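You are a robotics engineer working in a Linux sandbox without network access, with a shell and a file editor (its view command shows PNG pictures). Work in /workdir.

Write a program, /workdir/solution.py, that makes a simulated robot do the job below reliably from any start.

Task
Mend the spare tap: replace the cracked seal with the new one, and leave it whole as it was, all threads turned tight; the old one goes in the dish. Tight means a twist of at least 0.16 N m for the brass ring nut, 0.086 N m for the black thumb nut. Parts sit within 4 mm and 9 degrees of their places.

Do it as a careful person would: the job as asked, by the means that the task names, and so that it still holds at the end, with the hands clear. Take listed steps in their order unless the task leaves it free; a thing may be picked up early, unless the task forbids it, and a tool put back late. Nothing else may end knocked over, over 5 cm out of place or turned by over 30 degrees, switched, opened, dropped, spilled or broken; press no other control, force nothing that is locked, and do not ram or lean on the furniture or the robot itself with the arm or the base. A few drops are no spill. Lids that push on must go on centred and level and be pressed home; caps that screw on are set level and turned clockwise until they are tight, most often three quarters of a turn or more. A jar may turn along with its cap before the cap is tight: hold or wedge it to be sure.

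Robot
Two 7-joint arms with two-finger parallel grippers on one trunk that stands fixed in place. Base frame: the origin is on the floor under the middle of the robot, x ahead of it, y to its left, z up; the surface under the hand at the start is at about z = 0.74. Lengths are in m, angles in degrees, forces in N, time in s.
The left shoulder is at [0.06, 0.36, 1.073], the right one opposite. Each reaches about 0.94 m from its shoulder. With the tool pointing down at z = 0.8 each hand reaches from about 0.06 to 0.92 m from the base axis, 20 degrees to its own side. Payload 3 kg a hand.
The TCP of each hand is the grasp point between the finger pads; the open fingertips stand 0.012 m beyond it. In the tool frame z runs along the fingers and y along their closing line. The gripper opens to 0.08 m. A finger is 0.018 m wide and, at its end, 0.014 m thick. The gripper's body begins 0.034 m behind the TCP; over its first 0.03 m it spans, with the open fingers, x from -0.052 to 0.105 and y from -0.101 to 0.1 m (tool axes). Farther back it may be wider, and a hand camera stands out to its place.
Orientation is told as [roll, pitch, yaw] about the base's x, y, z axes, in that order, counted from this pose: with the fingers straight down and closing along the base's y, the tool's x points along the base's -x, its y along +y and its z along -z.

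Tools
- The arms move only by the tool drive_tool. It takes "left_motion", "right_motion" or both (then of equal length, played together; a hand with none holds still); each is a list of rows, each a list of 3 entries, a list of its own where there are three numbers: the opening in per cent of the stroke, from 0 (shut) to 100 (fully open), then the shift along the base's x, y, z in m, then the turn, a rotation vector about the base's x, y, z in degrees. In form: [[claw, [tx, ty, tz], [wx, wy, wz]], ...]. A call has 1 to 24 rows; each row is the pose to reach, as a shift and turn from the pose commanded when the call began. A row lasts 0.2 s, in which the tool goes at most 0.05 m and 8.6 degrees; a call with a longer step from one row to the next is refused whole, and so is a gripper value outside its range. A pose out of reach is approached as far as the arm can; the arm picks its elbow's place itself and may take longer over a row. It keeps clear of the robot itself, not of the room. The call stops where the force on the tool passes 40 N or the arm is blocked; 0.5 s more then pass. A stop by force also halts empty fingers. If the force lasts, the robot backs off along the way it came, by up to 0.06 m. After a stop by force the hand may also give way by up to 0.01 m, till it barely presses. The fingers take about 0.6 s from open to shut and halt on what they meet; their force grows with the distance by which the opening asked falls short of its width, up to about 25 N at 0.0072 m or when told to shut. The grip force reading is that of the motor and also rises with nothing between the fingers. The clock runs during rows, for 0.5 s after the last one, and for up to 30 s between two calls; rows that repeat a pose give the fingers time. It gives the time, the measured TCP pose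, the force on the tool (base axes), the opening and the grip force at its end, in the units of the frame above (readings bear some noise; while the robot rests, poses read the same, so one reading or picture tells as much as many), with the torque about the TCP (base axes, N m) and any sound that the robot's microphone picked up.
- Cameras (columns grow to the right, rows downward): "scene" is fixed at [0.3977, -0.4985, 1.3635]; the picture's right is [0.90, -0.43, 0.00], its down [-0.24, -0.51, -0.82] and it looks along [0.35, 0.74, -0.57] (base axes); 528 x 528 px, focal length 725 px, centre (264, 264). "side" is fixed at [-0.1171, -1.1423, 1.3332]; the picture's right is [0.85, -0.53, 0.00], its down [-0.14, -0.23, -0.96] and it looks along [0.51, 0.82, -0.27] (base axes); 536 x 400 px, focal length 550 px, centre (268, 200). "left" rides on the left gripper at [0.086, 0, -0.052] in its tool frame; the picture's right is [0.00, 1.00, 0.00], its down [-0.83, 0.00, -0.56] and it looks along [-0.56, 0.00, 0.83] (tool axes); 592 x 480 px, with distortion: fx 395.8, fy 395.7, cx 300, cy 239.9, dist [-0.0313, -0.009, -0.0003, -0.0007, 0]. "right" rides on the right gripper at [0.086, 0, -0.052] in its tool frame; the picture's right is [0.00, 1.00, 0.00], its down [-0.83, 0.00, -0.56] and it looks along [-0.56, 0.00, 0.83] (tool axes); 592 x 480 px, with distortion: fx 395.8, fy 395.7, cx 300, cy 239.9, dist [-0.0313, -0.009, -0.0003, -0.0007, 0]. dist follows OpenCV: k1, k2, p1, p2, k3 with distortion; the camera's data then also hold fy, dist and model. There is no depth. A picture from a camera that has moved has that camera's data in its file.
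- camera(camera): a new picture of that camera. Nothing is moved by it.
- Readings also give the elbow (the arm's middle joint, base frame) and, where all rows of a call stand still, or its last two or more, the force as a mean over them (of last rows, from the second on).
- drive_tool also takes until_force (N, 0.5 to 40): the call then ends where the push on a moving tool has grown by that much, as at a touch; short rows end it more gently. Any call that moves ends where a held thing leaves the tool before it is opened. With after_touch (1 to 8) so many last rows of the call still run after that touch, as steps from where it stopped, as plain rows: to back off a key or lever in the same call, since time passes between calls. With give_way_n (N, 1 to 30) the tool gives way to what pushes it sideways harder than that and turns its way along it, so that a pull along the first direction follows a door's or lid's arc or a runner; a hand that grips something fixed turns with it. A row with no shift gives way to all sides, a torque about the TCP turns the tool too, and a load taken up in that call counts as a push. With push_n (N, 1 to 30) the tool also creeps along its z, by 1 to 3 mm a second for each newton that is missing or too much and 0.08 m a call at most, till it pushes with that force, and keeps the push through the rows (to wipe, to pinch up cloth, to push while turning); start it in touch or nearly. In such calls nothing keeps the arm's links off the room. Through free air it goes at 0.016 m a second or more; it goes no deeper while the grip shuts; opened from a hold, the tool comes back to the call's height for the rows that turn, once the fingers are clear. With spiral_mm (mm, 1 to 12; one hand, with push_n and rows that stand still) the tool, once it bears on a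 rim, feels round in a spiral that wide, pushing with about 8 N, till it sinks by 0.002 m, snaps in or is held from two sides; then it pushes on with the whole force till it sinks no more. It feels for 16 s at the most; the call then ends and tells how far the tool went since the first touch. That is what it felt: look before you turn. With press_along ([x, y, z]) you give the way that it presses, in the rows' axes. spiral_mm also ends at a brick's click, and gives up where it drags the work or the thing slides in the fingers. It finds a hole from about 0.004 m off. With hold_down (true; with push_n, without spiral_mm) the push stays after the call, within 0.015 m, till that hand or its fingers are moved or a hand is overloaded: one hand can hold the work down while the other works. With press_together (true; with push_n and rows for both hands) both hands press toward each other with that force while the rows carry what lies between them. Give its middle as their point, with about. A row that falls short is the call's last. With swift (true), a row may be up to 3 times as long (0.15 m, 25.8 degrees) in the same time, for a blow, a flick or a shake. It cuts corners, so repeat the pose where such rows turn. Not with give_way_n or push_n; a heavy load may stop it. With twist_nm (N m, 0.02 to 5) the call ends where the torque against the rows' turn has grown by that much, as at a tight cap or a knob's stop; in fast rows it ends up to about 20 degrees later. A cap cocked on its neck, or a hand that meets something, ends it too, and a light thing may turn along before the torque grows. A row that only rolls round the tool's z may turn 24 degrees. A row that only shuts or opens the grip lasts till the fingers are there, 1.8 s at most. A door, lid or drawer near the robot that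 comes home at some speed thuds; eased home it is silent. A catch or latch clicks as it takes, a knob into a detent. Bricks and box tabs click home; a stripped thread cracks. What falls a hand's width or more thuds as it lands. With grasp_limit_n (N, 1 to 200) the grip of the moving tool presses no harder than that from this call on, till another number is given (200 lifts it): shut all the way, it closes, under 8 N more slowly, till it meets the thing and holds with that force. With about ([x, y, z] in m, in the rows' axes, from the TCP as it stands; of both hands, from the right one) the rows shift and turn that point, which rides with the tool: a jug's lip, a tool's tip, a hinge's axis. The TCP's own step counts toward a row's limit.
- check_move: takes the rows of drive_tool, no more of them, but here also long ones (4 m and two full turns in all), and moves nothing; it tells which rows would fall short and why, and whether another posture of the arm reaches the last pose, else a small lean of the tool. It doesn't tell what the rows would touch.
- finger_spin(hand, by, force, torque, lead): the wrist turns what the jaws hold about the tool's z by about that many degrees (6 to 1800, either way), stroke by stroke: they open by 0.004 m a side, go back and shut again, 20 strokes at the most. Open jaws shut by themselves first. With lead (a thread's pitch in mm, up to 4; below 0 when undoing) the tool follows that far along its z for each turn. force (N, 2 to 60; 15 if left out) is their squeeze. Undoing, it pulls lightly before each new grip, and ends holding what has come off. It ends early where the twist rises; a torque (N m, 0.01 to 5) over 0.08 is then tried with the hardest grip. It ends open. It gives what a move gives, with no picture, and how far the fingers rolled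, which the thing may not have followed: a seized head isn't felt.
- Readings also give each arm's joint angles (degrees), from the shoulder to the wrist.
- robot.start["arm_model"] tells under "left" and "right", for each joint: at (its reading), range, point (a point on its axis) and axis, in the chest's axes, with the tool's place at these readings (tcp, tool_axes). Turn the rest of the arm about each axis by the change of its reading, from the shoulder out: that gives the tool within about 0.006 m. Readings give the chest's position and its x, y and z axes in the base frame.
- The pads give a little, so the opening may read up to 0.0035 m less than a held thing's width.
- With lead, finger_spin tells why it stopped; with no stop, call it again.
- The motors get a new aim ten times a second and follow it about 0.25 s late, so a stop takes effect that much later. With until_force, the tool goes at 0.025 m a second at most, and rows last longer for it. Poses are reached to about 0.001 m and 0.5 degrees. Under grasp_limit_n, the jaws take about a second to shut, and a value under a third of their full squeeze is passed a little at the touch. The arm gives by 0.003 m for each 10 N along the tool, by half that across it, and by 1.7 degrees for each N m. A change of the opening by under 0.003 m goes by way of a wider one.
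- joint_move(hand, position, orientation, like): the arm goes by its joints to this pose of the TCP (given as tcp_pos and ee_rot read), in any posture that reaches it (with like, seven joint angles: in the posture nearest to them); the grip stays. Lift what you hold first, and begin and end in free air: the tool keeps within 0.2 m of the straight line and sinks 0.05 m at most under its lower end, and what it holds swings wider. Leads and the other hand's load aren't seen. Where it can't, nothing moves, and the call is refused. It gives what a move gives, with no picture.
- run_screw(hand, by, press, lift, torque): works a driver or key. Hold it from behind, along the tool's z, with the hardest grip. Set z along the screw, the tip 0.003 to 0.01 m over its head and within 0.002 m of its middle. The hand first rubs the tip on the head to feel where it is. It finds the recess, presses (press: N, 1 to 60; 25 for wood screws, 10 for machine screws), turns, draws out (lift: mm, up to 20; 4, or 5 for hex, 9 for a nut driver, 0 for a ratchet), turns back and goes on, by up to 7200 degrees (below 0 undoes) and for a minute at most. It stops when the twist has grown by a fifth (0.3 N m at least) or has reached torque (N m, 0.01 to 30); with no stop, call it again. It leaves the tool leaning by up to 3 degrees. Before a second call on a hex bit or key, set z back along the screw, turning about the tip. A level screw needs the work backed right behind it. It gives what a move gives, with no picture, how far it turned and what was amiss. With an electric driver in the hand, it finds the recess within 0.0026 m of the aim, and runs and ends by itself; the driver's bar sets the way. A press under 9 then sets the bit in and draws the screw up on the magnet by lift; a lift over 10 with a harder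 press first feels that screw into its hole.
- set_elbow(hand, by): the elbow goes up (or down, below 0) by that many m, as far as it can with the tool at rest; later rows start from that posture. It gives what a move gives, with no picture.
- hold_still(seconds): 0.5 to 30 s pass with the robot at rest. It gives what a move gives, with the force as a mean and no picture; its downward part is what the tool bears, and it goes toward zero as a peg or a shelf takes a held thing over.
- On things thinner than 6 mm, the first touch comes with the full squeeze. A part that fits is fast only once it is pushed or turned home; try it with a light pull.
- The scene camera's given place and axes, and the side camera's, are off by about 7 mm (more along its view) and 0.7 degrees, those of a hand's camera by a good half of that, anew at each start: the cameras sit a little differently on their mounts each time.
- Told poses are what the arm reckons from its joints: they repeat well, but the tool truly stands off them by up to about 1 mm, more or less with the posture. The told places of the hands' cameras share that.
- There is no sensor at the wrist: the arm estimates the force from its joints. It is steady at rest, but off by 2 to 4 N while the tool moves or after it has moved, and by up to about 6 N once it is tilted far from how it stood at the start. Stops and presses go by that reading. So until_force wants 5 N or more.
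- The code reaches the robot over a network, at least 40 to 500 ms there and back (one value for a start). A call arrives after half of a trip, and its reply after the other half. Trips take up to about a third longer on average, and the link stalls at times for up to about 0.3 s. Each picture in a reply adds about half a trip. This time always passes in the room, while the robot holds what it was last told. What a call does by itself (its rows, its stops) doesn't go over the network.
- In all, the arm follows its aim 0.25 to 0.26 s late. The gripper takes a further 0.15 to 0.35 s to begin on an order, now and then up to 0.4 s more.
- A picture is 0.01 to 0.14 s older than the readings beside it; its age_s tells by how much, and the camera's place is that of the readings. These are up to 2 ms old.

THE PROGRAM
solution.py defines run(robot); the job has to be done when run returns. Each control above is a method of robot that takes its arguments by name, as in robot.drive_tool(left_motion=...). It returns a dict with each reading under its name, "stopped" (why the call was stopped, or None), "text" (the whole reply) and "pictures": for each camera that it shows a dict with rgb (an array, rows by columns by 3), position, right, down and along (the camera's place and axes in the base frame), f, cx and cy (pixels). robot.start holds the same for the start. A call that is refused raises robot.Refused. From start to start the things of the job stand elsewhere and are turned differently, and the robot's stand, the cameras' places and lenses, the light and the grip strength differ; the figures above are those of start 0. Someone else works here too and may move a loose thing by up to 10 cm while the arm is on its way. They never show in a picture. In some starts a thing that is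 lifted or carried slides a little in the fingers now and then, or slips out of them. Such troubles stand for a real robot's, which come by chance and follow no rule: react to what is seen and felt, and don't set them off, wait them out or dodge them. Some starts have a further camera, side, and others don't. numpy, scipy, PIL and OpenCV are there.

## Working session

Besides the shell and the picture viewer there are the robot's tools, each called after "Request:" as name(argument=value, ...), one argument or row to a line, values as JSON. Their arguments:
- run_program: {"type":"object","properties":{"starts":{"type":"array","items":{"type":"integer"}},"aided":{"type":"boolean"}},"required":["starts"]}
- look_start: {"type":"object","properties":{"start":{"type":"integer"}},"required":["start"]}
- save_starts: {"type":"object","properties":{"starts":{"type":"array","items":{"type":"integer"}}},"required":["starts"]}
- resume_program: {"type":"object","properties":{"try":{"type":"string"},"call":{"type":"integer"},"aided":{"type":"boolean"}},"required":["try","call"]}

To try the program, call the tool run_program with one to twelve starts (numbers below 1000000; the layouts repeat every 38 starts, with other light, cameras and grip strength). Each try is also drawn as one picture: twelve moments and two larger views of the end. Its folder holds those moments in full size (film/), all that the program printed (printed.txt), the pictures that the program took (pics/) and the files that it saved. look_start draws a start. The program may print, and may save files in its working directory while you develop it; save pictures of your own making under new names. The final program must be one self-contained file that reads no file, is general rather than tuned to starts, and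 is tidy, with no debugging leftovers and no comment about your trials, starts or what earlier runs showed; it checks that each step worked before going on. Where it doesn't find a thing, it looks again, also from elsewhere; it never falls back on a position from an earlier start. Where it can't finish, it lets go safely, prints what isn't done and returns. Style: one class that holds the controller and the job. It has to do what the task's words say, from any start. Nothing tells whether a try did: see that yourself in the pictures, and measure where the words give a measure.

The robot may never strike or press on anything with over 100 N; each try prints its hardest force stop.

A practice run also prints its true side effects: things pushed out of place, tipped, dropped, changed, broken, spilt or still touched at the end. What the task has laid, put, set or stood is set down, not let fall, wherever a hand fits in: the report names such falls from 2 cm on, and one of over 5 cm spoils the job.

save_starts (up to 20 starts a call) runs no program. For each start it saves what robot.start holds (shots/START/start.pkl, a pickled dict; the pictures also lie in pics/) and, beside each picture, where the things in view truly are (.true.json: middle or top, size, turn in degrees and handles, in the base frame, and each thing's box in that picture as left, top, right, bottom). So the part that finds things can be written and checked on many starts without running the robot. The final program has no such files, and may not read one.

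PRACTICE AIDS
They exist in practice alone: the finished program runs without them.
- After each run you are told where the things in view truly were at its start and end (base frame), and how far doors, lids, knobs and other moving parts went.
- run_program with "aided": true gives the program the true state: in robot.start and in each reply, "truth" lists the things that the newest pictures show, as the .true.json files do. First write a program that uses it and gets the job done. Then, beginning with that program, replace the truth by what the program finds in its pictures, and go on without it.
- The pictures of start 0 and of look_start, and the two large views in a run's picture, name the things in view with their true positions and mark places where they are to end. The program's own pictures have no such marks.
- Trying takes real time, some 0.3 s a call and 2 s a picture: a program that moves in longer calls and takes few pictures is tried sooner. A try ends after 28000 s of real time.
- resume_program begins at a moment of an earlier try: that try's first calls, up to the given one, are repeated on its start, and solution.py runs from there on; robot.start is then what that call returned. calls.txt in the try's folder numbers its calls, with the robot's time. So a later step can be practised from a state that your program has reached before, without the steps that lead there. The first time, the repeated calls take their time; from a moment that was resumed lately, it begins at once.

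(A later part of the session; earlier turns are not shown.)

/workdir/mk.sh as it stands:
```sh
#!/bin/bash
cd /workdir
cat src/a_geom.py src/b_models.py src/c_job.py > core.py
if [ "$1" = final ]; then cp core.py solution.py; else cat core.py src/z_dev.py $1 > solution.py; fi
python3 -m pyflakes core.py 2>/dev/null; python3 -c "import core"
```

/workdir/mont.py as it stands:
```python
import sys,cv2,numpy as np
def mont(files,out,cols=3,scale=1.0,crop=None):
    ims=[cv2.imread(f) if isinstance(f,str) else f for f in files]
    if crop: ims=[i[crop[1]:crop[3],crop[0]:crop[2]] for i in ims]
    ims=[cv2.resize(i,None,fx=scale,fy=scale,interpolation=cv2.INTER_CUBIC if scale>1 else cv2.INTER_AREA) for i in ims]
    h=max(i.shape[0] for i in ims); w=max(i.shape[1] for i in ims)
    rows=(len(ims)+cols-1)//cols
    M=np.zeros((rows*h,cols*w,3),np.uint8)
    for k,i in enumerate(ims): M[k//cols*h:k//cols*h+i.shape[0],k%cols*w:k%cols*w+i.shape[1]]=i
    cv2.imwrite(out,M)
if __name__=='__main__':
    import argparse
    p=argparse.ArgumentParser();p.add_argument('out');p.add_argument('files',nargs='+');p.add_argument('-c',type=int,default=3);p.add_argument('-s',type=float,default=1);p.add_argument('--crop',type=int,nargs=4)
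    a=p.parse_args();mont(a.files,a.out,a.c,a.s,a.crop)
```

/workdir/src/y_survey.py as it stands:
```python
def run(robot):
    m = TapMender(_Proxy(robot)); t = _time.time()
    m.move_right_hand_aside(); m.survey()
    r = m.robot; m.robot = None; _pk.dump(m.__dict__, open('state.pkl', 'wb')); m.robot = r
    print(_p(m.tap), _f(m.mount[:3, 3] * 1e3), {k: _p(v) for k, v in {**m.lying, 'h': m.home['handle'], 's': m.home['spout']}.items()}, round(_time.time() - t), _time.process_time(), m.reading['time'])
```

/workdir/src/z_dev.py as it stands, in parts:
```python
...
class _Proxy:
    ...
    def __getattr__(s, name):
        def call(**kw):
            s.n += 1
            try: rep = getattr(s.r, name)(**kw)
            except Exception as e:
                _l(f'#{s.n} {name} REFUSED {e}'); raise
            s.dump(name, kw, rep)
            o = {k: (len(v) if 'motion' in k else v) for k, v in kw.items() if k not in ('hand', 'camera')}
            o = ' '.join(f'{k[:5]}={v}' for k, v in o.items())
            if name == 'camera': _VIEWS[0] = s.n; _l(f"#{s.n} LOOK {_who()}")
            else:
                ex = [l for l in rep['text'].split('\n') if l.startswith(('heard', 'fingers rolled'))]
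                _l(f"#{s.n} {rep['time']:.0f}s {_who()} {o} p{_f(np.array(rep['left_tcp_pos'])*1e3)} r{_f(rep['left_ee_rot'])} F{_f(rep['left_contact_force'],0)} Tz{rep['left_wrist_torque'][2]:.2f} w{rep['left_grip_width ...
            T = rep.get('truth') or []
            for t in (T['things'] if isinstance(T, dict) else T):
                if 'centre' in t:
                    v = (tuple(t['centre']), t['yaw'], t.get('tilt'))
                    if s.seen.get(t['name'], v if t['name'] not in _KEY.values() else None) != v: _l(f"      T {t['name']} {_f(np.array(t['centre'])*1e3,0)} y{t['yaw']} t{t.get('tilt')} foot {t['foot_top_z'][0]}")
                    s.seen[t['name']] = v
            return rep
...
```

```bash
cd /workdir && head -c 29000 src/c_job.py
```

```text
# ---------------------------------------------------------------- the controller and the job

TABLE_HEIGHT = 0.74
SHOULDER = np.array([0.06, 0.36, 1.073])
WRIST_HEIGHT = 0.207
WRIST_OFFSET = 0.088
REACH = 0.711
STROKE = 0.08
TOUCH = 7.0
HOVER = 0.075
CLEAR = 0.155
TRAVEL = 0.2
ATTEMPTS = 5
# Hand places (from the tap's foot) and yaws from which the camera sees the bench.
LOOKOUTS = [((-0.17, -0.10, 0.26), 0), ((-0.19, 0.09, 0.29), 0), ((-0.17, 0.28, 0.26), 0),
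            ((-0.05, 0.26, 0.25), 0), ((-0.09, 0.22, 0.25), -90), ((-0.09, -0.07, 0.25), -90),
            ((-0.09, 0.0, 0.25), -180)]


class TapMender:
    def __init__(self, robot):
        self.robot = robot
        self.reading = robot.start
        self.aim = self.hand()
        self.claw = 100.0
        self.mount = pose()
        self.grey = None
        self.tap = None
        self.home = {}
        self.mounted = {}
        self.lying = {}
        self.held = None
        self.grasp = None
        self.hold = None
        self.clutter = np.zeros((0, 3))
        self.bench = None
        self.reserved = {}

    # ------------------------------------------------------------ moving

    def hand(self):
        measured = pose(self.reading["left_tcp_pos"])
        measured[:3, :3] = Rotation.from_euler("xyz", self.reading["left_ee_rot"], degrees=True).as_matrix()
        return measured

    def width(self):
        return self.reading["left_grip_width"]

    def drive(self, poses, **options):
        """Run through the poses; gives the reason if the arm stopped on the way."""
        for first in range(0, len(poses), 24):
            batch = poses[first:first + 24]
            rows = [[self.claw, (p[:3, 3] - self.aim[:3, 3]).tolist(), rotation_between(self.aim, p).tolist()]
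                    for p in batch]
            self.reading = self.robot.drive_tool(left_motion=rows, **options)
            self.aim = batch[-1]
            if self.reading["stopped"]:
                measured = self.hand()
                nearest = min(batch, key=lambda p: sum(gap(p, measured)))
                self.aim = raised(nearest, measured[2, 3] - nearest[2, 3])
                if gap(self.aim, measured)[0] > 3 or "measured one" in self.reading["stopped"]:
                    self.aim = measured
                break
        self.check_hold()
        return self.reading["stopped"]

    def check_hold(self):
        if self.held and self.width() < 0.4 * self.hold.width:
            name, self.lying[self.held] = self.held, self.held_pose()
            self.held = None
            raise RuntimeError(f"the {name} slipped out of the fingers")

    def move(self, *targets):
        """Go through free air, and let the measured pose correct the reckoning of the aim."""
        stops = [self.aim, *targets]
        stopped = self.drive([p for a, b in zip(stops, stops[1:]) for p in course(a, b)] + [targets[-1]])
        measured = self.hand()
        distance, angle = gap(self.aim, measured)
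        if stopped or distance > 8 or angle > 5:
            self.aim = measured
            raise RuntimeError(f"the hand did not get there: {stopped or 'out of reach'}")
        share = 1.0 if distance > 1.2 or angle > 0.8 else 0.3
        error = np.r_[measured[:3, 3] - self.aim[:3, 3], np.radians(rotation_between(self.aim, measured))]
        self.aim = nudged(self.aim, share * error)

    def feel(self, target, stride=4 * MM):
        """Go slowly, and stop at a touch; tells whether there was one."""
        return bool(self.drive(course(self.aim, target, stride), until_force=TOUCH))

    def travel(self, target):
        """Go up, over and down, as low as the things on the bench allow."""
        obstacles = self.obstacles()
        body = hand_points(self.width())
        if self.held:
            body = np.vstack([body, placed(np.linalg.inv(self.grasp), THINGS[self.held].model[:, :3])])
        lowest = max(self.aim[2, 3], target[2, 3])
        highest = max(lowest, self.tap[2, 3] + TRAVEL)
        for level in (lowest, highest):
            stops = [raised(p, level - p[2, 3]) for p in (self.aim, target)]
            if (tilt_of(self.aim) > 35) != (tilt_of(target) > 35):
                stops = [raised(p, highest - p[2, 3]) for p in (self.aim, target)]
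                stops.insert(1, pose([*(self.tap[:2, 3] + [-0.12, 0.05]), highest], 40))
                break
            if all(self.room(obstacles, placed(p, body)) > 15 * MM for p in course(*stops, 0.02)):
                break
        self.move(*stops, target)

    def set_opening(self, opening):
        self.claw = float(np.clip(100 * opening / STROKE, 0, 100))
        self.drive([self.aim])

    def close_on(self, name, hold, where):
        """Shut the fingers on a part that is at this pose."""
        self.claw = 0.0
        self.drive([self.aim], grasp_limit_n=200)
        if abs(self.width() - hold.width) > max(3.5 * MM, 0.15 * hold.width):
            width = self.width()
            self.set_opening(max(hold.open, width + 8 * MM))
            raise RuntimeError(f"the fingers shut at {width / MM:.0f} mm, not on the {name}")
        self.held, self.hold = name, hold
        self.grasp = np.linalg.inv(where) @ self.hand()
        self.lying.pop(name, None)
        self.mounted.pop(name, None)

    def let_go(self):
        """Open the fingers; gives the pose at which the part is left."""
        where, self.held = self.held_pose(), None
        self.set_opening(self.hold.open)
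        return where

    def held_pose(self):
        return self.hand() @ np.linalg.inv(self.grasp)

    def move_right_hand_aside(self):
        way = np.array([0.45, -0.42, 1.12]) - self.reading["right_tcp_pos"]
        count = int(np.linalg.norm(way) / 0.04) + 1
        rows = [[100, (way * (k + 1) / count).tolist(), [0, 0, 0]] for k in range(count)]
        self.reading = self.robot.drive_tool(right_motion=rows)

    # ------------------------------------------------------------ seeing

    def look(self):
        reply = self.robot.camera(camera="left")
        self.reading = {**self.reading, **reply}
        self.check_hold()
        view = make_view(reply["pictures"]["left"])
        view.camera = view.told @ self.mount
        if not self.held:
            for finger in fingers(self.width()):
                outline = cv2.convexHull(project(view, placed(self.hand(), finger)).astype(np.int32))
                cv2.fillConvexPoly(view.clear, outline, 0)
            view.clear = cv2.erode(view.clear, np.ones((9, 9)))
        return view

    def has_hue(self, view, name, where):
        """Whether the thing's top has its own colour; plain parts must not be strongly coloured."""
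        spec = THINGS[name]
        tint = np.median(sample(view.colour, project(view, placed(where, spec.face))), 0)[1:] - self.grey
        if spec.hue:
            return tint @ spec.hue > 0.08 and unit(tint) @ spec.hue > 0.8
        return -0.1 < tint[0] < 0.25

    def spot(self, view, name, centre, radius):
        """Poses and scores of what looks like this thing on the table near centre, best first."""
        spec = THINGS[name]
        yaws = np.arange(0, max(spec.turn, 1), 4)
        found = [fit([view], spec.model, guess, (1.5, 1.5, 0.7, 0, 0, 2 * bool(spec.turn)))
                 for guess in scan(view, spec.model, centre, radius, yaws, 6)]
        found = [(where, score) for where, score in found if score > 0.25 and self.has_hue(view, name, where)]
        return sorted(found, key=lambda result: -result[1])

    def confirm(self, view, name, guess):
        """The pose of a thing that lies on the table near the guess, or None."""
        spec = THINGS[name]
        centre = np.r_[guess[:2, 3], self.tap[2, 3]]
        where, score = fit([view], spec.model, pose(centre, yaw_of(guess)), (3, 3, 0.7, 0, 0, 4 * bool(spec.turn)))
        if score > 0.33 and self.has_hue(view, name, where):
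            return where
        return next((where for where, score in self.spot(view, name, centre, 0.12)
                     if score > 0.33 and not self.taken(name, where)), None)

    def taken(self, name, where):
        """Whether another thing is known to be at this place."""
        others = [other for key, other in {**self.lying, "tap": self.tap}.items() if key not in (name, "dish")]
        return not THINGS[name].hue and any(np.linalg.norm(other[:2, 3] - where[:2, 3]) < 0.02 for other in others)

    def lookouts(self):
        return [pose(self.tap[:3, 3] + place, yaw) for place, yaw in LOOKOUTS]

    def search(self, name):
        """Look for a thing all over the bench, beginning near where it last was."""
        last = self.lying.pop(name, self.tap)
        for lookout in sorted(self.lookouts(), key=lambda p: gap(p @ pose((0.11, 0, -0.25)), last)[0]):
            self.travel(lookout)
            view = self.look()
            found = self.spot(view, name, table_spot(view, self.tap[2, 3]), 0.24)
            for guess in [where for where, _ in found if not self.taken(name, where)][:2]:
                where = self.inspect(name, guess)
                if where is not None:
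                    self.lying[name] = where
                    return
        raise RuntimeError(f"the {name} is nowhere to be seen")

    def inspect(self, name, guess):
        """Take a close look at a place; gives the thing's pose there, or None."""
        outward = np.degrees(np.arctan2(*(guess[:2, 3] - SHOULDER[:2])[::-1]))
        for back in np.arange(0.02, 0.12, 0.02):
            lookout = pose([*guess[:2, 3], self.tap[2, 3] + CLEAR + 0.015], outward) @ pose((-back, 0, 0))
            if self.reachable(lookout):
                self.travel(lookout)
                return self.confirm(self.look(), name, guess)
        return None

    def locate(self, name):
        """Make sure of where a loose thing lies now."""
        where = self.inspect(name, self.lying[name]) if name in self.lying else None
        if where is None:
            self.search(name)
        else:
            self.lying[name] = where
        return self.lying[name]

    def measure_grasp(self, view):
        """Find out how the part sits in the fingers, as it may have slid."""
        spec, expected = THINGS[self.held], self.held_pose()
        turns = bool(spec.turn)
        near, near_score = fit([view], spec.model, expected, (1.2, 1.2, 0.7, 0.6, 0.6, 1.5 * turns))
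        far, far_score = fit([view], spec.model, expected, (3, 3, 3, 5, 5, 5 * turns))
        far, far_score = fit([view], spec.model, far, (1, 1, 1, 2, 2, 2 * turns))
        where, score = (far, far_score) if far_score > near_score + 0.04 else (near, near_score)
        if score > 0.2:
            self.grasp = np.linalg.inv(where) @ self.hand()
        return score > 0.2

    def on_post(self, view, name):
        """The pose of a part that is on the post, or None."""
        spec = THINGS[name]
        last = self.mounted.get(name, self.home[name])
        yaws = np.arange(0, 60, 15) if spec.turn == 60 else [0]
        fits = [fit([view], spec.model, last @ pose(yaw=yaw), (0.7, 0.7, 2, 2, 2, 5 * bool(spec.turn))) for yaw in yaws]
        where, score = max(fits, key=lambda result: result[1])
        return where if score > 0.2 else None

    # ------------------------------------------------------------ survey

    def find_plate(self):
        for x, y in ((0.58, 0.2), (0.52, 0.0), (0.55, 0.4), (0.4, 0.2), (0.68, 0.2)):
            self.move(pose((x, y, TABLE_HEIGHT + 0.31)))
            view = self.look()
            self.grey = np.median(view.colour[100:240, 150:450, 1:], (0, 1))
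            centre = table_spot(view, TABLE_HEIGHT)
            found = [fit([view], PLATE, guess, (2, 2, 4, 0, 0, 2))
                     for guess in scan(view, PLATE, centre, 0.25, np.arange(-90, 90, 3), 6)]
            found = [result for result in found if result[1] > 0.33 and self.has_hue(view, "plate", result[0])]
            if found:
                where = max(found, key=lambda result: result[1])[0]
                self.tap = pose([*where[:2, 3], TABLE_HEIGHT], yaw_of(where))
                return
        raise RuntimeError("the tap is nowhere to be seen")

    def calibrate(self, views, model, doubt):
        """Fit the tap's place and the camera's seat on the hand to the views together."""
        spread = np.r_[np.full(3, 3 * MM * doubt), np.radians([0.5 * doubt] * 3),
                       4 * MM * doubt, 4 * MM * doubt, 0.1 * MM, np.radians([0.2, 0.2, 1])]

        def state(x):
            return nudged(self.tap, x[6:]), [view.told @ nudged(self.mount, x[:6]) for view in views]

        found, score = align(views, model, state, spread)
        self.tap, self.mount = nudged(self.tap, found[6:]), nudged(self.mount, found[:6])
        for view in views:
            view.camera = view.told @ self.mount
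        return score

    def survey(self):
        """Find the tap, learn how its parts stand, and map the bench."""
        self.find_plate()
        wide = []
        for lookout in self.lookouts():
            self.move(lookout)
            wide.append(self.look())
        whole = np.vstack([PLATE, THUMB + np.r_[0, 0, THINGS["thumb nut"].seat * MM, np.zeros(10)]])
        self.calibrate(wide, PLATE, 1.0)
        self.calibrate(wide, whole, 0.7)
        close = []
        for yaw in (-180, -90, 0, 60):
            self.move(pose(self.tap[:3, 3] + (THUMB_TOP + 0.03) * UP, yaw))
            close.append(self.look())
        self.calibrate(wide + close, whole, 0.5)
        self.touch_tap()
        if self.calibrate(wide[:2] + wide[-2:] + close, whole, 0.4) < 0.35:
            raise RuntimeError("the pictures of the tap do not agree")
        self.tap = pose([*placed(self.tap, [0, 0, 0.11])[:2], self.tap[2, 3]], yaw_of(self.tap))
        for name in STACK + ["old seal", "new seal"]:
            self.home[name] = pose(self.tap[:3, 3] + THINGS[name].seat * MM * UP)
        for name, model in (("handle", LEVER), ("spout", TUBE)):
            fits = [fit(wide[:2] + wide[-2:], model, self.home[name] @ pose(yaw=yaw), (0, 0, 0, 0, 0, 4))
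                    for yaw in range(0, 360, 12)]
            self.home[name] = max(fits, key=lambda result: result[1])[0]
        self.mounted = {name: self.home[name] for name in STACK + ["old seal"]}
        for name in ("dish", "new seal"):
            found = [result for view in wide[:3] for result in self.spot(view, name, table_spot(view, self.tap[2, 3]), 0.24)]
            if found:
                self.lying[name] = max(found, key=lambda result: result[1])[0]
            else:
                self.search(name)
        self.map_bench(wide)

    def touch_tap(self):
        """Take the tap's height from a touch on the thumb nut."""
        top = pose(placed(self.tap, [0, 0, THUMB_TOP + FINGERTIP]), yaw_of(self.aim))
        self.set_opening(0)
        self.move(raised(top, 8 * MM))
        if not self.feel(raised(top, -10 * MM), 2 * MM):
            raise RuntimeError("the top of the tap is not where it was seen")
        error = self.hand()[2, 3] - top[2, 3]
        self.tap = raised(self.tap, error)
        self.move(raised(top, 0.02))
        self.set_opening(STROKE)

    def map_bench(self, views):
        """Note where the table is bare, and take everything else on it as an obstacle."""
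        cell = 0.01
        steps = [np.arange(-0.32, 0.12, cell), np.arange(-0.36, 0.46, cell), np.arange(0, 0.17, 2 * cell)]
        grid = np.stack(np.meshgrid(*steps, indexing="ij"), -1) + self.tap[:3, 3]
        free = np.zeros(grid.shape[:3], bool)
        for view in views:
            pixels = project(view, grid).reshape(len(grid), -1, 2)
            free |= sample(bare_table(view, self.grey), pixels).reshape(free.shape) > 0.99
        ground = grid[:, :, 0]
        known = [placed(where, THINGS[name].model[:, :3]) for name, where in {**self.lying, "plate": self.tap}.items()]
        bare = free[:, :, 0].astype(np.uint8)
        for points in known:
            outline = cv2.convexHull(points[:, :2].astype(np.float32))
            bare |= np.array([[cv2.pointPolygonTest(outline, tuple(p[:2]), True) > -0.012 for p in row] for row in ground])
        bare = cv2.morphologyEx(bare, cv2.MORPH_CLOSE, np.ones((3, 3)))
        _, labels, sizes, _ = cv2.connectedComponentsWithStats(bare, connectivity=4)
        bare = (labels == 1 + np.argmax(sizes[1:, cv2.CC_STAT_AREA])).astype(np.uint8)
        table = cv2.fillConvexPoly(np.zeros_like(bare), cv2.convexHull(cv2.findNonZero(bare)), 1)
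        table = cv2.erode(table, np.ones((7, 7)))
        crowded = (bare == 0) & ((table > 0) | (ground[..., 0] > self.tap[0, 3]))
        self.clutter = grid[crowded[:, :, None] & ~free]
        margin = cv2.distanceTransform(np.pad(bare, 1), cv2.DIST_L2, 5)[1:-1, 1:-1] * cell
        self.bench = ground[margin > 0.045]

    # ------------------------------------------------------------ planning

    def obstacles(self, *ignored):
        things = {**self.lying, **self.mounted, "plate": self.tap}
        points = [placed(where, THINGS[name].model[:, :3]) for name, where in things.items() if name not in ignored]
        post = [circle(radius, height, count=16) for radius, height in
                [(28, 20), (25, 30), *((19, z) for z in range(40, 100, 8)), (13, 107), (6, 120), (3, 133)]]
        return cKDTree(np.vstack([*points, placed(self.tap, np.vstack(post) * MM), self.clutter]))

    @staticmethod
    def room(obstacles, points, enough=0.03):
        return min(enough, obstacles.query(points, distance_upper_bound=enough)[0].min())

    @staticmethod
    def reachable(hand):
        shoulder = placed(np.linalg.inv(hand), SHOULDER)
        if np.hypot(np.hypot(*shoulder[:2]) - WRIST_OFFSET, shoulder[2] - WRIST_HEIGHT) > REACH:
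            return False
        if tilt_of(hand) > 35:
            return abs(yaw_of(hand) - LEAN_YAW) < 8
        outward = np.degrees(np.arctan2(*(hand[:2, 3] - SHOULDER[:2])[::-1]))
        return -195 < yaw_of(hand) - outward < 85

    @staticmethod
    def stances(name, where):
        """The level poses that describe a thing at this place equally well."""
        turn = THINGS[name].turn
        return [pose(where[:3, 3], yaw_of(where) * bool(turn) + yaw) for yaw in range(0, 360, turn or 15)]

    def hand_room(self, obstacles, hand, hold):
        """The least room round the hand as it comes down to this pose."""
        points = placed(hand, hand_points(hold.open))
        return min(self.room(obstacles, points + rise * UP) for rise in (0, 0.035, 0.07))

    def choose_grasp(self, name, holds):
        """The best way to take a part off the table: its stance, the grip and the room round the hand."""
        obstacles = self.obstacles(name)
        options = [(stance, hold, self.hand_room(obstacles, stance @ hold.hand, hold))
                   for stance in self.stances(name, self.lying[name]) for hold in holds
                   if self.reachable(stance @ hold.hand)]

        def worth(option):
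            hand = option[0] @ option[1].hand
            return min(option[2], 0.02) / MM - 0.02 * abs(yaw_of(hand)) - 0.1 * tilt_of(hand)

        return max(options, key=worth, default=(None, None, 0.0))

    def choose_place(self, name, grasp, hold, next_hold=None):
        """A free pose on the table for a part that is held like this, from which it can be taken again."""
        spec = THINGS[name]
        obstacles = self.obstacles(name)
        booked = [points for key, points in self.reserved.items() if key != name]
        booked = cKDTree(np.vstack(booked + [self.tap[None, :3, 3]]))
        bench = cKDTree(self.bench)
        outline = spec.model[::7, :3]
        usual = yaw_of(self.work_stance(name, self.home[name], grasp, 0) @ grasp)
        middle = (outline.min(0) + outline.max(0)) / 2 * [1, 1, 0]
        yaws = sorted(range(0, 360, 15), key=lambda yaw: abs(yaw_of(pose(yaw=yaw) @ grasp) - usual))
        yaws = [LEAN_YAW - yaw_of(grasp)] if tilt_of(grasp) > 35 else yaws[:1] + yaws[3:5] + yaws[7:9] + yaws[11:13]
        places = self.bench[::2][np.argsort(np.linalg.norm(self.bench[::2] - self.tap[:3, 3], axis=1))]
        for need in (0.028, 0.018, 0.008):
            for place in places:
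                if next_hold and not self.fits(obstacles, pose(place, LEAN_YAW) @ next_hold.hand, next_hold, need):
                    continue
                for yaw in yaws:
                    where = pose(place, yaw) @ pose(-middle)
                    points = placed(where, outline)
                    if (bench.query(where[:3, 3])[0] < 0.01 and self.room(obstacles, points) >= need
                            and self.room(booked, points) >= need and self.fits(obstacles, where @ grasp, hold, need)):
                        return where
        raise RuntimeError(f"there is no free place for the {name}")

    def fits(self, obstacles, hand, hold, need):
        return self.reachable(hand) and self.hand_room(obstacles, hand, hold) >= need

    def reserve_places(self):
        """Keep room for the hand at the dish and the new seal, and for the two steps that need the most."""
        for name in ("dish", "new seal"):
            space = np.vstack([circle(radius, height, count=60) for radius, height in ((30, 5), (50, 15), (70, 55), (100, 55))])
            self.reserved[f"hand at {name}"] = self.lying[name][:3, 3] + space * MM
        for name in ("old seal", "spout"):
            hold = THINGS[name].grips[0]
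            where = self.choose_place(name, hold.hand, hold)
            space = placed(where @ hold.hand, hand_points(hold.open)) if name == "old seal" else np.zeros((0, 3))
            self.reserved[name] = np.vstack([space, placed(where, THINGS[name].model[:, :3])])

    # ------------------------------------------------------------ work on the table

    def pick(self, name, holds):
        """Take a part off the table with the best of these grips; False if there is no room for any."""
        if name not in self.lying:
            self.search(name)
        for _ in range(ATTEMPTS):
            stance, hold, room = self.choose_grasp(name, holds)
            if room < 4 * MM:
                return False
            self.claw = 100 * max(hold.open, 0.05) / STROKE
            self.travel(raised(stance @ hold.hand, HOVER))
            where = self.confirm(self.look(), name, stance)
            if where is None:
                self.search(name)
                continue
            self.lying[name] = where
            where = min(self.stances(name, where), key=lambda p: gap(p, stance)[1])
            if gap(where, stance)[0] > 8 or gap(where, stance)[1] > 6:
                continue
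            where[2, 3] = self.tap[2, 3]
            self.claw = 100 * hold.open / STROKE
            self.move(raised(where @ hold.hand, 0.02))
            if self.feel(where @ hold.hand) and self.hand()[2, 3] > (where @ hold.hand)[2, 3] + 2 * MM:
                self.move(raised(self.aim, HOVER))
                continue
            self.close_on(name, hold, where)
            self.move(raised(self.aim, 0.03))
            return True
        raise RuntimeError(f"the {name} could not be picked up")

    def set_down(self, where):
        """Lower the held part to this pose, let go, and see where it lies."""
        name = self.held
        self.travel(raised(where @ self.grasp, HOVER))
        self.measure_grasp(self.look())
        self.move(raised(where @ self.grasp, 0.025))
        self.feel(raised(where @ self.grasp, -1.5 * MM))
        if self.held_pose()[2, 3] > where[2, 3] + 6 * MM:
            self.move(raised(self.aim, HOVER))
            self.clutter = np.vstack([self.clutter, placed(where, THINGS[name].model[::7, :3])])
            raise RuntimeError(f"something is in the way of the {name}")
        self.lying[name] = self.let_go()
        self.move(raised(self.aim, HOVER))

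    def park(self, next_hold=None):
        """Put the held part down on a free place."""
        name = self.held
        self.set_down(self.choose_place(name, self.grasp, self.hold, next_hold))
        where = self.confirm(self.look(), name, self.lying[name])
        if where is None:
            self.search(name)
        else:
            self.lying[name] = where

    def fetch(self, name, hold):
        """Get a part into the hand with this grip, shifting it first if it lies badly for that."""
        if self.held == name and self.hold is hold:
            return
        if self.held:
            self.park(hold if tilt_of(hold.hand) > 35 else None)
        if self.pick(name, [hold]):
            return
        self.locate(name)
        if not self.pick(name, THINGS[name].grips):
            raise RuntimeError(f"there is no room to take hold of the {name}")
        self.fetch(name, hold)

    # ------------------------------------------------------------ work on the tap

    def work_stance(self, name, where, grasp, yaw):
        """The stance of a part on the tap that brings the hand nearest to this yaw."""
        yaw = LEAN_YAW if tilt_of(grasp) > 35 else yaw
        if THINGS[name].turn == 0:
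            return pose(where[:3, 3], yaw - yaw_of(grasp))
        return min(self.stances(name, where), key=lambda p: abs(yaw_of(p @ grasp) - yaw))

    def above_post(self, where):
        return raised(where, self.tap[2, 3] + CLEAR - where[2, 3])

    def post_offset(self, view):
        """How far off the post shows from this posture of the arm."""
        where, score = fit([view], POST, self.tap, (1, 1, 0, 0, 0, 0))
        return np.r_[(where - self.tap)[:3, 3], 0, 0, 0] * (score > 0.35)

    def spin(self, name, by, **options):
        """Turn a nut with the fingers; gives the reason why the turning ended, if any."""
        lead = THINGS[name].pitch * np.sign(by)
        self.reading = self.robot.finger_spin(hand="left", by=by, lead=float(lead), **options)
        self.aim = self.hand()
        self.claw = min(100.0, 100 * self.width() / STROKE)
        return self.reading["stopped"] or ""

    def take_from_post(self, name):
        """Take hold of the topmost part, undo it if it is a nut, and lift it clear."""
        hold = THINGS[name].grips[0]
        where = self.work_stance(name, self.mounted[name], hold.hand, -30 * (name in NUTS))
        self.claw = 100 * max(hold.open, 0.05) / STROKE
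        self.travel(self.above_post(where) @ hold.hand)
        view = self.look()
        seen = self.on_post(view, name)
        if seen is None:
            raise RuntimeError(f"the {name} does not show on the tap")
        where = self.work_stance(name, pose(where[:3, 3], yaw_of(seen)), hold.hand, -30 * (name in NUTS))
        if tilt_of(hold.hand) > 35:
            where = nudged(where, self.post_offset(view))
        self.claw = 100 * hold.open / STROKE
        self.move(self.above_post(where) @ hold.hand, raised(where @ hold.hand, 0.02))
        self.feel(where @ hold.hand)
        if self.hand()[2, 3] > (where @ hold.hand)[2, 3] + 2.5 * MM:
            raise RuntimeError(f"the fingers do not get down round the {name}")
        if name in NUTS:
            self.undo(name)
            where = self.hand() @ np.linalg.inv(hold.hand)
        self.close_on(name, hold, where)
        clear = raised(self.aim, self.tap[2, 3] + CLEAR - where[2, 3])
        for _ in range(3):
            if not self.drive(course(self.aim, clear, 5 * MM), until_force=14):
                return
            self.wiggle(self.held_pose(), 5 * MM, 0.7 * MM, 0)
        raise RuntimeError(f"the {name} does not come off")

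    def undo(self, name):
        for _ in range(5):
            reason = self.spin(name, -1200)
            if "come off" in reason:
                return
            if "nothing" in reason:
                self.lying[name] = self.mounted.pop(name)
                raise RuntimeError(f"the {name} slipped out of the fingers")
        raise RuntimeError(f"the {name} does not come undone")

    def wiggle(self, start, rise, sway, twist):
        """Move the held part up or down while rocking it sideways in ever new directions."""
        count = 47
        poses = [nudged(start, np.r_[sway * (1, 0, -1, 0)[k % 4] * heading(20.5 * k) + rise * (k + 1) / count * UP,
                                     0, 0, np.radians(twist) * np.sin(k * np.pi / 6)]) for k in range(count)]
        self.drive([p @ self.grasp for p in poses + [raised(start, rise)]])

    def lower_onto_post(self, name, sway):
        """Bring the held part down the post; tells whether it got all the way."""
        spec = THINGS[name]
        home = self.home[name]
        if name == "ring nut":
            home = pose(home[:3, 3], 60 - yaw_of(self.grasp))
        home = self.work_stance(name, home, self.grasp, 60 * (name in NUTS))
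        self.travel(self.above_post(home) @ self.grasp)
        view = self.look()
        if not self.measure_grasp(view) or gap(self.grasp, self.hold.hand)[1] > 12:
            self.park(self.hold if tilt_of(self.grasp) > 35 else None)
            return False
        if tilt_of(self.grasp) > 35:
            home = n
```

```bash
cd /workdir && tail -c +28900 src/c_job.py; cat vt.py; ls runs | tail -8; ls runs/024_start0
```

```text
p) > 35 else None)
            return False
        if tilt_of(self.grasp) > 35:
            home = nudged(home, self.post_offset(view))

        def at(height):
            return raised(home, (height - spec.seat) * MM)

        def height():
            return (self.held_pose()[2, 3] - self.tap[2, 3]) / MM

        top, bottom = spec.mouth
        self.move(at(STUD_TOP / MM + 8) @ self.grasp)
        self.feel(at(top) @ self.grasp)
        if height() > top + 2:
            return False
        self.wiggle(at(top), (bottom - top) * MM, sway, 4 * (name == "handle"))
        if height() > max(bottom, spec.rest) + 2:
            return False
        for _ in range(3):
            if height() > spec.rest + 1:
                self.feel(at(spec.rest - 1) @ self.grasp)
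            if height() < spec.rest + 2:
                self.measure_grasp(self.look())
                return height() < spec.rest + 2.2 and tilt_of(self.held_pose()) < 5
            self.wiggle(at(height()), -min(5, height() - spec.rest) * MM, 0.6 * sway, 0)
        return False

    def put_on_post(self, name):
        spec = THINGS[name]
        for sway in (1.3, 1.8, 1.0, 2.4, 1.5):
            self.fetch(name, spec.grips[0])
            if self.lower_onto_post(name, sway * MM) and (name not in NUTS or self.start_thread(name)):
                self.mounted[name] = self.let_go()
                return
            if self.held:
                self.move(raised(self.aim, max(0, self.tap[2, 3] + CLEAR - self.held_pose()[2, 3])))
        raise RuntimeError(f"the {name} does not go onto the post")

    def start_thread(self, name):
        """Give the held nut half a turn under light pressure; tells whether it then resists a light pull."""
        start = self.aim @ np.linalg.inv(self.grasp)
        start[2, 3] = self.held_pose()[2, 3] - 1.2 * MM
        lead = THINGS[name].pitch * MM / 360
        self.drive([nudged(start, [0, 0, -lead * angle, 0, 0, -np.radians(angle)]) @ self.grasp
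                    for angle in np.arange(7.5, 181, 7.5)])
        level = self.hand()[2, 3]
        self.drive(course(self.aim, raised(self.aim, level + 4 * MM - self.aim[2, 3]), 2 * MM))
        rise = self.hand()[2, 3] - level
        self.drive(course(self.aim, raised(self.aim, level - self.aim[2, 3]), 2 * MM))
        return rise < 2.6 * MM

    def tighten(self, name):
        """Run a nut down with the fingers, then prove its twist with short slow turns."""
        spec = THINGS[name]
        hold = spec.grips[0]
        for _ in range(6):
            self.grip_nut(name, 30)
            reason = ""
            while not reason and self.hand()[2, 3] > (self.home[name] @ hold.hand)[2, 3] - 1.5 * MM:
                reason = self.spin(name, 720, torque=spec.twist, force=15)
            if "nothing" in reason:
                self.lying[name] = self.mounted.pop(name)
                raise RuntimeError(f"the {name} fell off the post")
            self.mounted[name] = self.hand() @ np.linalg.inv(hold.hand)
            self.set_opening(hold.open)
            self.grip_nut(name, 0)
            if self.mounted[name][2, 3] < self.home[name][2, 3] + 1.5 * MM and self.resists(name):
                return
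        raise RuntimeError(f"the {name} does not get tight")

    def grip_nut(self, name, yaw):
        """Look at a nut on its thread and bring the open fingers round it."""
        hold = THINGS[name].grips[0]
        where = self.work_stance(name, pose([*self.tap[:2, 3], self.mounted[name][2, 3]]), hold.hand, yaw)
        self.move(raised(self.aim, 0.03))
        self.travel(raised(where @ hold.hand, 0.035))
        seen = self.on_post(self.look(), name)
        if seen is None:
            raise RuntimeError(f"the {name} does not show on the tap")
        self.mounted[name] = pose([*self.tap[:2, 3], max(seen[2, 3], self.home[name][2, 3])], yaw_of(seen))
        where = self.work_stance(name, self.mounted[name], hold.hand, yaw)
        self.move(raised(where @ hold.hand, 0.02))
        self.feel(where @ hold.hand)

    def resists(self, name):
        """Turn the nut on slowly with a limited grip; tells whether it stops the turn with the twist wanted."""
        spec = THINGS[name]
        self.claw = 0.0
        self.drive([self.aim], grasp_limit_n=20)
        stopped = self.drive(course(self.aim, self.aim @ pose(yaw=-47), swing=1.0), twist_nm=spec.twist)
        self.set_opening(spec.grips[0].open)
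        return bool(stopped)

    def check_seat(self, name):
        """Back off and see that a part sits as it did at the start."""
        self.move(raised(self.aim, self.tap[2, 3] + CLEAR + 0.025 - self.aim[2, 3]))
        seen = self.on_post(self.look(), name)
        if seen is None:
            raise RuntimeError(f"the {name} does not show on the tap")
        self.mounted[name] = seen
        turned = THINGS[name].turn == 360 and abs(wrapped(yaw_of(seen) - yaw_of(self.home[name]))) > 6
        return gap(seen, self.home[name])[0] < 3 and tilt_of(seen) < (10 if name == "handle" else 5) and not turned

    # ------------------------------------------------------------ the job

    def remove(self, name):
        if name in self.mounted:
            self.take_from_post(name)
        if self.held == name:
            self.park()
        else:
            self.search(name)

    def discard_old_seal(self):
        name = "old seal"
        self.locate("dish")
        self.fetch(name, RIM_GRIP)
        dish = self.lying["dish"]
        obstacles = self.obstacles()
        places = [pose(dish[:3, 3] + 4 * MM * UP, yaw) @ pose((0, -8 * MM, 0)) for yaw in range(0, 360, 10)]
        places = [place for place in places if self.reachable(place @ self.grasp)]
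        if not places:
            raise RuntimeError("the dish is out of reach")
        where = max(places, key=lambda place: self.hand_room(obstacles, place @ self.grasp, RIM_GRIP))
        self.travel(raised(where @ self.grasp, HOVER + 0.02))
        seen = self.confirm(self.look(), "dish", dish)
        if seen is None or gap(seen, dish)[0] > 5:
            raise RuntimeError("the dish is no longer where it was")
        self.set_down(where)
        seen, score = fit([self.look()], SEAL, where, (3, 3, 1, 1, 1, 0))
        if score < 0.25 or np.linalg.norm(seen[:2, 3] - dish[:2, 3]) > 0.025:
            raise RuntimeError("the old seal does not show in the dish")

    def install(self, name):
        if name not in self.mounted:
            self.put_on_post(name)
        if name in NUTS:
            self.tighten(name)
        if not self.check_seat(name):
            self.take_from_post(name)
            raise RuntimeError(f"the {name} did not sit right")

    def back_off(self):
        """Raise the hand out of whatever it was doing."""
        self.aim = self.hand()
        if not self.held and self.claw < 100 * self.width() / STROKE + 5:
            self.set_opening(self.width() + 0.012)
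        table = TABLE_HEIGHT if self.tap is None else self.tap[2, 3]
        self.drive(course(self.aim, raised(self.aim, max(0, table + TRAVEL - self.aim[2, 3])), 0.01), until_force=20)

    def persist(self, action, *names):
        """Do a step, and take it up again from what is seen if it goes wrong; tells whether it got done."""
        for attempt in range(ATTEMPTS):
            try:
                if attempt:
                    self.back_off()
                action(*names)
                return True
            except (RuntimeError, self.robot.Refused) as trouble:
                print(f"  {trouble}")
        return False

    def withdraw(self):
        self.back_off()
        if self.held:
            self.park()
            self.back_off()
        self.set_opening(STROKE)
        clear = pose((0.5, 0.3, TABLE_HEIGHT + 0.32))
        self.move(clear) if self.tap is None else self.travel(clear)

    def run(self):
        steps = [("find the tap", self.survey), ("plan where to lay the parts", self.reserve_places)]
        steps += [(f"take off the {name}", self.remove, name) for name in STACK + ["old seal"]]
        steps += [("put the old seal in the dish", self.discard_old_seal)]
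        steps += [(f"fit the {name}", self.install, name) for name in ["new seal"] + STACK[::-1]]
        self.move_right_hand_aside()
        for index, (label, *step) in enumerate(steps):
            print(label)
            if not self.persist(*step):
                print("Not done: " + "; ".join(later[0] for later in steps[index:]))
                break
        else:
            print("The tap is mended.")
        if not self.persist(self.withdraw):
            print("Not done: move the hand clear")


def run(robot):
    TapMender(robot).run()
import sys,pickle,time
exec(open("/workdir/src/a_geom.py").read()+open("/workdir/src/b_models.py").read())
from mont import mont
np.set_printoptions(precision=2,suppress=True,linewidth=170)
def ld(f,corr=None):
    d=pickle.load(open(f,'rb')); v=make_view(d['pic']); v.rgb=d['pic']['rgb']; v.d=d
    s=d['state']; H=np.eye(4); H[:3,:3]=Rotation.from_euler('xyz',s['left_ee_rot'],degrees=True).as_matrix(); H[:3,3]=s['left_tcp_pos']; v.hand=H
    if corr is not None: v.camera=v.told@nudged(np.eye(4),corr)
    T=d.get('truth') or []; T=T['things'] if isinstance(T,dict) else T
    v.truth={t['name']:t for t in T}
    return v
def draw(v,items,s=2,crop=True,pad=20,text=''):
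    im=cv2.resize(v.rgb[...,::-1],None,fx=s,fy=s,interpolation=cv2.INTER_CUBIC)
    im=np.clip(255*(im/255.)**0.7,0,255).astype(np.uint8); allp=[]
    for m,W in items:
        p,_=visible(m,W,v.camera[:3,3]); uv=(project(v,placed(W,p))+0.5)*s-0.5; allp.append(uv)
        for u in uv: cv2.circle(im,(int(u[0]*16),int(u[1]*16)),12,(0,255,0),-1,cv2.LINE_AA,4)
    if crop:
        a=np.vstack(allp); lo=np.maximum(a.min(0)-pad*s,0).astype(int); hi=(a.max(0)+pad*s).astype(int); im=im[lo[1]:hi[1],lo[0]:hi[0]]
    im=cv2.rotate(im,cv2.ROTATE_180)
    if text: cv2.putText(im,text,(3,14),0,0.5,(0,255,255),1)
    return im
def sheet(ims,out,cols,W=None):
    W=W or 1800//cols
    ims=[cv2.resize(i,None,fx=min(W/i.shape[1],W/i.shape[0]),fy=min(W/i.shape[1],W/i.shape[0]),interpolation=cv2.INTER_AREA) for i in ims]
    rows=[]
    for k in range(0,len(ims),cols):
        h=max(i.shape[0] for i in ims[k:k+cols]); r=np.zeros((h,W*cols,3),np.uint8)
        for j,i in enumerate(ims[k:k+cols]): r[:i.shape[0],j*W:j*W+min(W,i.shape[1])]=i[:,:W]
        rows.append(r)
    cv2.imwrite(out,np.vstack(rows))
def rz(pairs,r0,r1,z0,z1,d=0.1,xy=(0,0),S=3):
    "pairs: (view, pose). returns picture of circle scores"
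    rs=np.arange(r0,r1,d); zs=np.arange(z1,z0,-d); out=np.zeros((len(zs),len(rs),3)); a=np.arange(0,360,5.); h=heading(a)
    for v,W in pairs:
        eye=(v.camera[:3,3]-W[:3,3])@W[:3,:3]-np.r_[xy,0]*MM; c=h@unit(eye*[1,1,0])
        for i,z in enumerate(zs):
            P=(rs[:,None,None]*h[None]+[xy[0],xy[1],z])*MM
            uv=project(v,placed(W,P)); t=unit(project(v,placed(W,P+heading(a+90)*1e-4))-uv); n=t@[[0,1],[-1,0]]
            def ac(uv):
                s=sample(v.slopes,uv); return np.linalg.norm(s[...,:3]*n[...,:1]+s[...,3:]*n[...,1:],axis=2),np.linalg.norm(s[...,3:]*n[...,:1]-s[...,:3]*n[...,1:],axis=2)
            g,al=ac(uv); g1,_=ac(uv+n*0.8); g2,_=ac(uv-n*0.8)
            sc=g**2/(g**2+v.faint**2+9*al**2)*((g>g1)&(g>g2))
            for k,m in enumerate((c>0.5,np.abs(c)<=0.5,c<-0.5)): out[i,:,2-k]+=sc[:,m].mean(1)/len(pairs)
    im=cv2.resize(np.clip(out*330,0,255).astype(np.uint8),None,fx=S,fy=S,interpolation=cv2.INTER_LINEAR)
    for r in np.arange(np.ceil(r0),r1):
        x=int((r-r0)/d*S+S/2); 
        for z in np.arange(np.ceil(z0),z1+.01): cv2.circle(im,(x,int((z1-z)/d*S+S/2)),1,(255,255,255),-1)
        if r%2==0: cv2.putText(im,str(int(r)),(x-8,12),0,0.4,(255,255,255),1)
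    for z in np.arange(np.ceil(z0),z1):
        if z%2==0: cv2.putText(im,str(int(z)),(0,int((z1-z)/d*S+S/2)+4),0,0.4,(255,255,255),1)
    return im
def hcat(ims,out):
    h=max(i.shape[0] for i in ims); cv2.imwrite(out,np.hstack([np.pad(i,((0,h-i.shape[0]),(0,6),(0,0)),constant_values=90) for i in ims]))
def sect(pairs,base,out,tan,r0,r1,z0,z1,d=0.1,S=2):
    "base points (mm), outward dirs, tangents"
    rs=np.arange(r0,r1,d); zs=np.arange(z1,z0,-d); o=np.zeros((len(zs),len(rs),3))
    for v,W in pairs:
        eye=(v.camera[:3,3]-W[:3,3])@W[:3,:3]; c=np.sum(out*unit(eye-base*MM),1)
        for i,z in enumerate(zs):
            P=(base+rs[:,None,None]*out[None]+[0,0,z])*MM
            uv=project(v,placed(W,P)); t=unit(project(v,placed(W,P+tan*1e-4))-uv); n=t@[[0,1],[-1,0]]
            def ac(uv):
                s=sample(v.slopes,uv); return np.linalg.norm(s[...,:3]*n[...,:1]+s[...,3:]*n[...,1:],axis=2),np.linalg.norm(s[...,3:]*n[...,:1]-s[...,:3]*n[...,1:],axis=2)
            g,al=ac(uv); g1,_=ac(uv+n*0.8); g2,_=ac(uv-n*0.8)
            sc=g**2/(g**2+v.faint**2+9*al**2)*((g>g1)&(g>g2))
            for k,m in enumerate((c>0.25,np.abs(c)<=0.25,c<-0.25)):
                if m.any(): o[i,:,2-k]+=sc[:,m].mean(1)/len(pairs)
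    im=cv2.resize(np.clip(o/o.max((0,1),keepdims=True).clip(.1)*255,0,255).astype(np.uint8),None,fx=S,fy=S,interpolation=cv2.INTER_LINEAR)
    for r in np.arange(np.ceil(r0),r1):
        x=int((r-r0)/d*S+S/2); 
        for z in np.arange(np.ceil(z0),z1+.01): cv2.circle(im,(x,int((z1-z)/d*S+S/2)),1,(255,255,255),-1)
        if r%2==0: cv2.putText(im,str(int(r)),(x-8,12),0,0.4,(255,255,255),1)
    for z in np.arange(np.ceil(z0),z1):
        if z%2==0: cv2.putText(im,str(int(z)),(0,int((z1-z)/d*S+S/2)+4),0,0.4,(255,255,255),1)
    return im
023_start24
023_start31
023_start36
023_start4
023_start9
024_start0
024_start24
024_start36
calls.txt
film
film.png
log.txt
pics
printed.txt
rec.pkl
solution.py
```

```bash
cd /workdir && python3 - <<'E'
s=open('src/z_dev.py').read()
s=s.replace("v = (tuple(t['centre']), t['yaw'], t.get('tilt'))","v = (tuple(t['centre']), t.get('yaw'), t.get('tilt'))")
s=s.replace("y{t['yaw']} t{t.get('tilt')} foot {t['foot_top_z'][0]}","y{t.get('yaw')} t{t.get('tilt')} foot {t.get('foot_top_z', [0])[0]}")
open('src/z_dev.py','w').write(s)
E
./mk.sh src/y_survey.py
```

```text
(no output)
```

Request:
run_program(
  starts=[0,36],
  aided=true,
)

```text
start 0: the program ran to its end; ended at 46 s after 30 calls; force stops 0; side effects: none; picture: runs/025_start0/film.png
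truly, at the start (base frame, m): new seal middle [0.781, -0.02, 0.744], turned -22.0 degrees; swivel spout middle [0.759, 0.063, 0.814], turned -125.0 degrees; chrome handle middle [0.761, 0.115, 0.858], turned -90.0 degrees; brass ring nut middle [0.795, 0.115, 0.832], turned -90.0 degrees; chrome dome middle [0.795, 0.115, 0.845], turned -90.0 degrees; black thumb nut middle [0.795, 0.115, 0.871], turned -90.0 degrees; cracked seal middle [0.795, 0.115, 0.775], turned -90.0 degrees; dish inside top [0.776, 0.256, 0.744], turned -88.0 degrees; short siphon middle [0.76, -0.17, 0.827], turned -90.0 degrees; air valve middle [0.64, -0.19, 0.756], turned -90.0 degrees; wooden valve holder middle [0.64, -0.19, 0.748], turned -90.0 degrees; wooden siphon holder middle [0.76, -0.17, 0.77], turned -90.0 degrees; pump chamber middle [0.725, -0.27, 0.764], turned -90.0 degrees; neck gasket middle [0.635, -0.285, 0.747], turned -90.0 degrees; dish middle [0.776, 0.256, 0.751], turned -88.0 degrees
truly, at the end (base frame, m): new seal middle [0.781, -0.02, 0.744], turned -22.0 degrees; swivel spout middle [0.759, 0.063, 0.814], turned -125.0 degrees; chrome handle middle [0.761, 0.115, 0.858], turned -90.0 degrees; brass ring nut middle [0.795, 0.115, 0.832], turned -90.0 degrees; chrome dome middle [0.795, 0.115, 0.845], turned -90.0 degrees; black thumb nut middle [0.795, 0.115, 0.871], turned -90.0 degrees; cracked seal middle [0.795, 0.115, 0.775], turned -90.0 degrees; dish inside top [0.776, 0.256, 0.744], turned -88.0 degrees; tap leaflet middle [0.955, 0.198, 0.883], turned -90.0 degrees; dish middle [0.776, 0.256, 0.751], turned -88.0 degrees; short siphon middle [0.76, -0.17, 0.827], turned -90.0 degrees; wooden siphon holder middle [0.76, -0.17, 0.77], turned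 -90.0 degrees; air valve middle [0.64, -0.19, 0.756], turned -90.0 degrees; wooden valve holder middle [0.64, -0.19, 0.748], turned -90.0 degrees; flask leaflet middle [0.957, -0.245, 0.883], turned -90.0 degrees; flask spout middle [0.616, -0.405, 0.751], turned -170.0 degrees
truly, parts that move: door lever turns from 0 (shut) to 40 (open) degrees: -0 at the start, -0 to -0 on the way, -0 at the end
[794.9 115.9 740.3] y0.0 t0.0 [-1.2 0.5 -3.0] {'dish': '[775.9 256.1 740.3] y91.9 t0.0', 'new seal': '[781.6 -19.4 740.1] y0.0 t0.0', 'h': '[794.9 115.9 852.3] y-180.3 t0.0', 's': '[794.9 115.9 780.3] y-124.8 t0.0'} 68 15.595582656 46.1

start 36: the program ran to its end; ended at 48 s after 30 calls; force stops 0; side effects: none; picture: runs/025_start36/film.png
truly, at the start (base frame, m): new seal middle [0.676, 0.146, 0.744], turned 136.0 degrees; swivel spout middle [0.809, 0.163, 0.814], turned -125.0 degrees; chrome handle middle [0.811, 0.215, 0.858], turned -90.0 degrees; brass ring nut middle [0.845, 0.215, 0.832], turned -90.0 degrees; chrome dome middle [0.845, 0.215, 0.845], turned -90.0 degrees; black thumb nut middle [0.845, 0.215, 0.871], turned -90.0 degrees; cracked seal middle [0.845, 0.215, 0.775], turned -90.0 degrees; dish inside top [0.714, 0.284, 0.744], turned -83.0 degrees; short siphon middle [0.81, -0.07, 0.827], turned -90.0 degrees; air valve middle [0.69, -0.09, 0.756], turned -90.0 degrees; wooden valve holder middle [0.69, -0.09, 0.748], turned -90.0 degrees; neck gasket middle [0.685, -0.185, 0.747], turned -90.0 degrees; pump chamber middle [0.775, -0.17, 0.764], turned -90.0 degrees; wooden siphon holder middle [0.81, -0.07, 0.77], turned -90.0 degrees; flask spout middle [0.666, -0.305, 0.751], turned -170.0 degrees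; small pump flask middle [0.81, -0.324, 0.817], turned -90.0 degrees
truly, at the end (base frame, m): new seal middle [0.676, 0.146, 0.744], turned 136.0 degrees; swivel spout middle [0.809, 0.163, 0.814], turned -125.0 degrees; chrome handle middle [0.811, 0.215, 0.858], turned -90.0 degrees; brass ring nut middle [0.845, 0.215, 0.832], turned -90.0 degrees; chrome dome middle [0.845, 0.215, 0.845], turned -90.0 degrees; black thumb nut middle [0.845, 0.215, 0.871], turned -90.0 degrees; cracked seal middle [0.845, 0.215, 0.775], turned -90.0 degrees; dish inside top [0.714, 0.284, 0.744], turned -83.0 degrees; dish middle [0.714, 0.284, 0.751], turned -83.0 degrees; tap leaflet middle [1.003, 0.372, 0.883], turned -92.0 degrees; short siphon middle [0.81, -0.07, 0.827], turned -90.0 degrees; wooden siphon holder middle [0.81, -0.07, 0.77], turned -90.0 degrees; air valve middle [0.69, -0.09, 0.756], turned -90.0 degrees; wooden valve holder middle [0.69, -0.09, 0.748], turned -90.0 degrees; flask leaflet middle [1.007, -0.145, 0.883], turned -90.0 degrees; pump chamber middle [0.775, -0.17, 0.764], turned -90.0 degrees
truly, parts that move: door lever turns from 0 (shut) to 40 (open) degrees: -0 at the start, -0 to -0 on the way, -0 at the end
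[846.1 215.1 740.3] y-0.0 t0.0 [-5.1 -0.1 1.8] {'dish': '[718.7 283.6 740.3] y97.5 t0.0', 'new seal': '[678.0 145.9 740.0] y0.0 t0.0', 'h': '[846.1 215.1 852.3] y-180.0 t0.0', 's': '[846.1 215.1 780.3] y-124.7 t0.0'} 72 14.477018486 47.5
```

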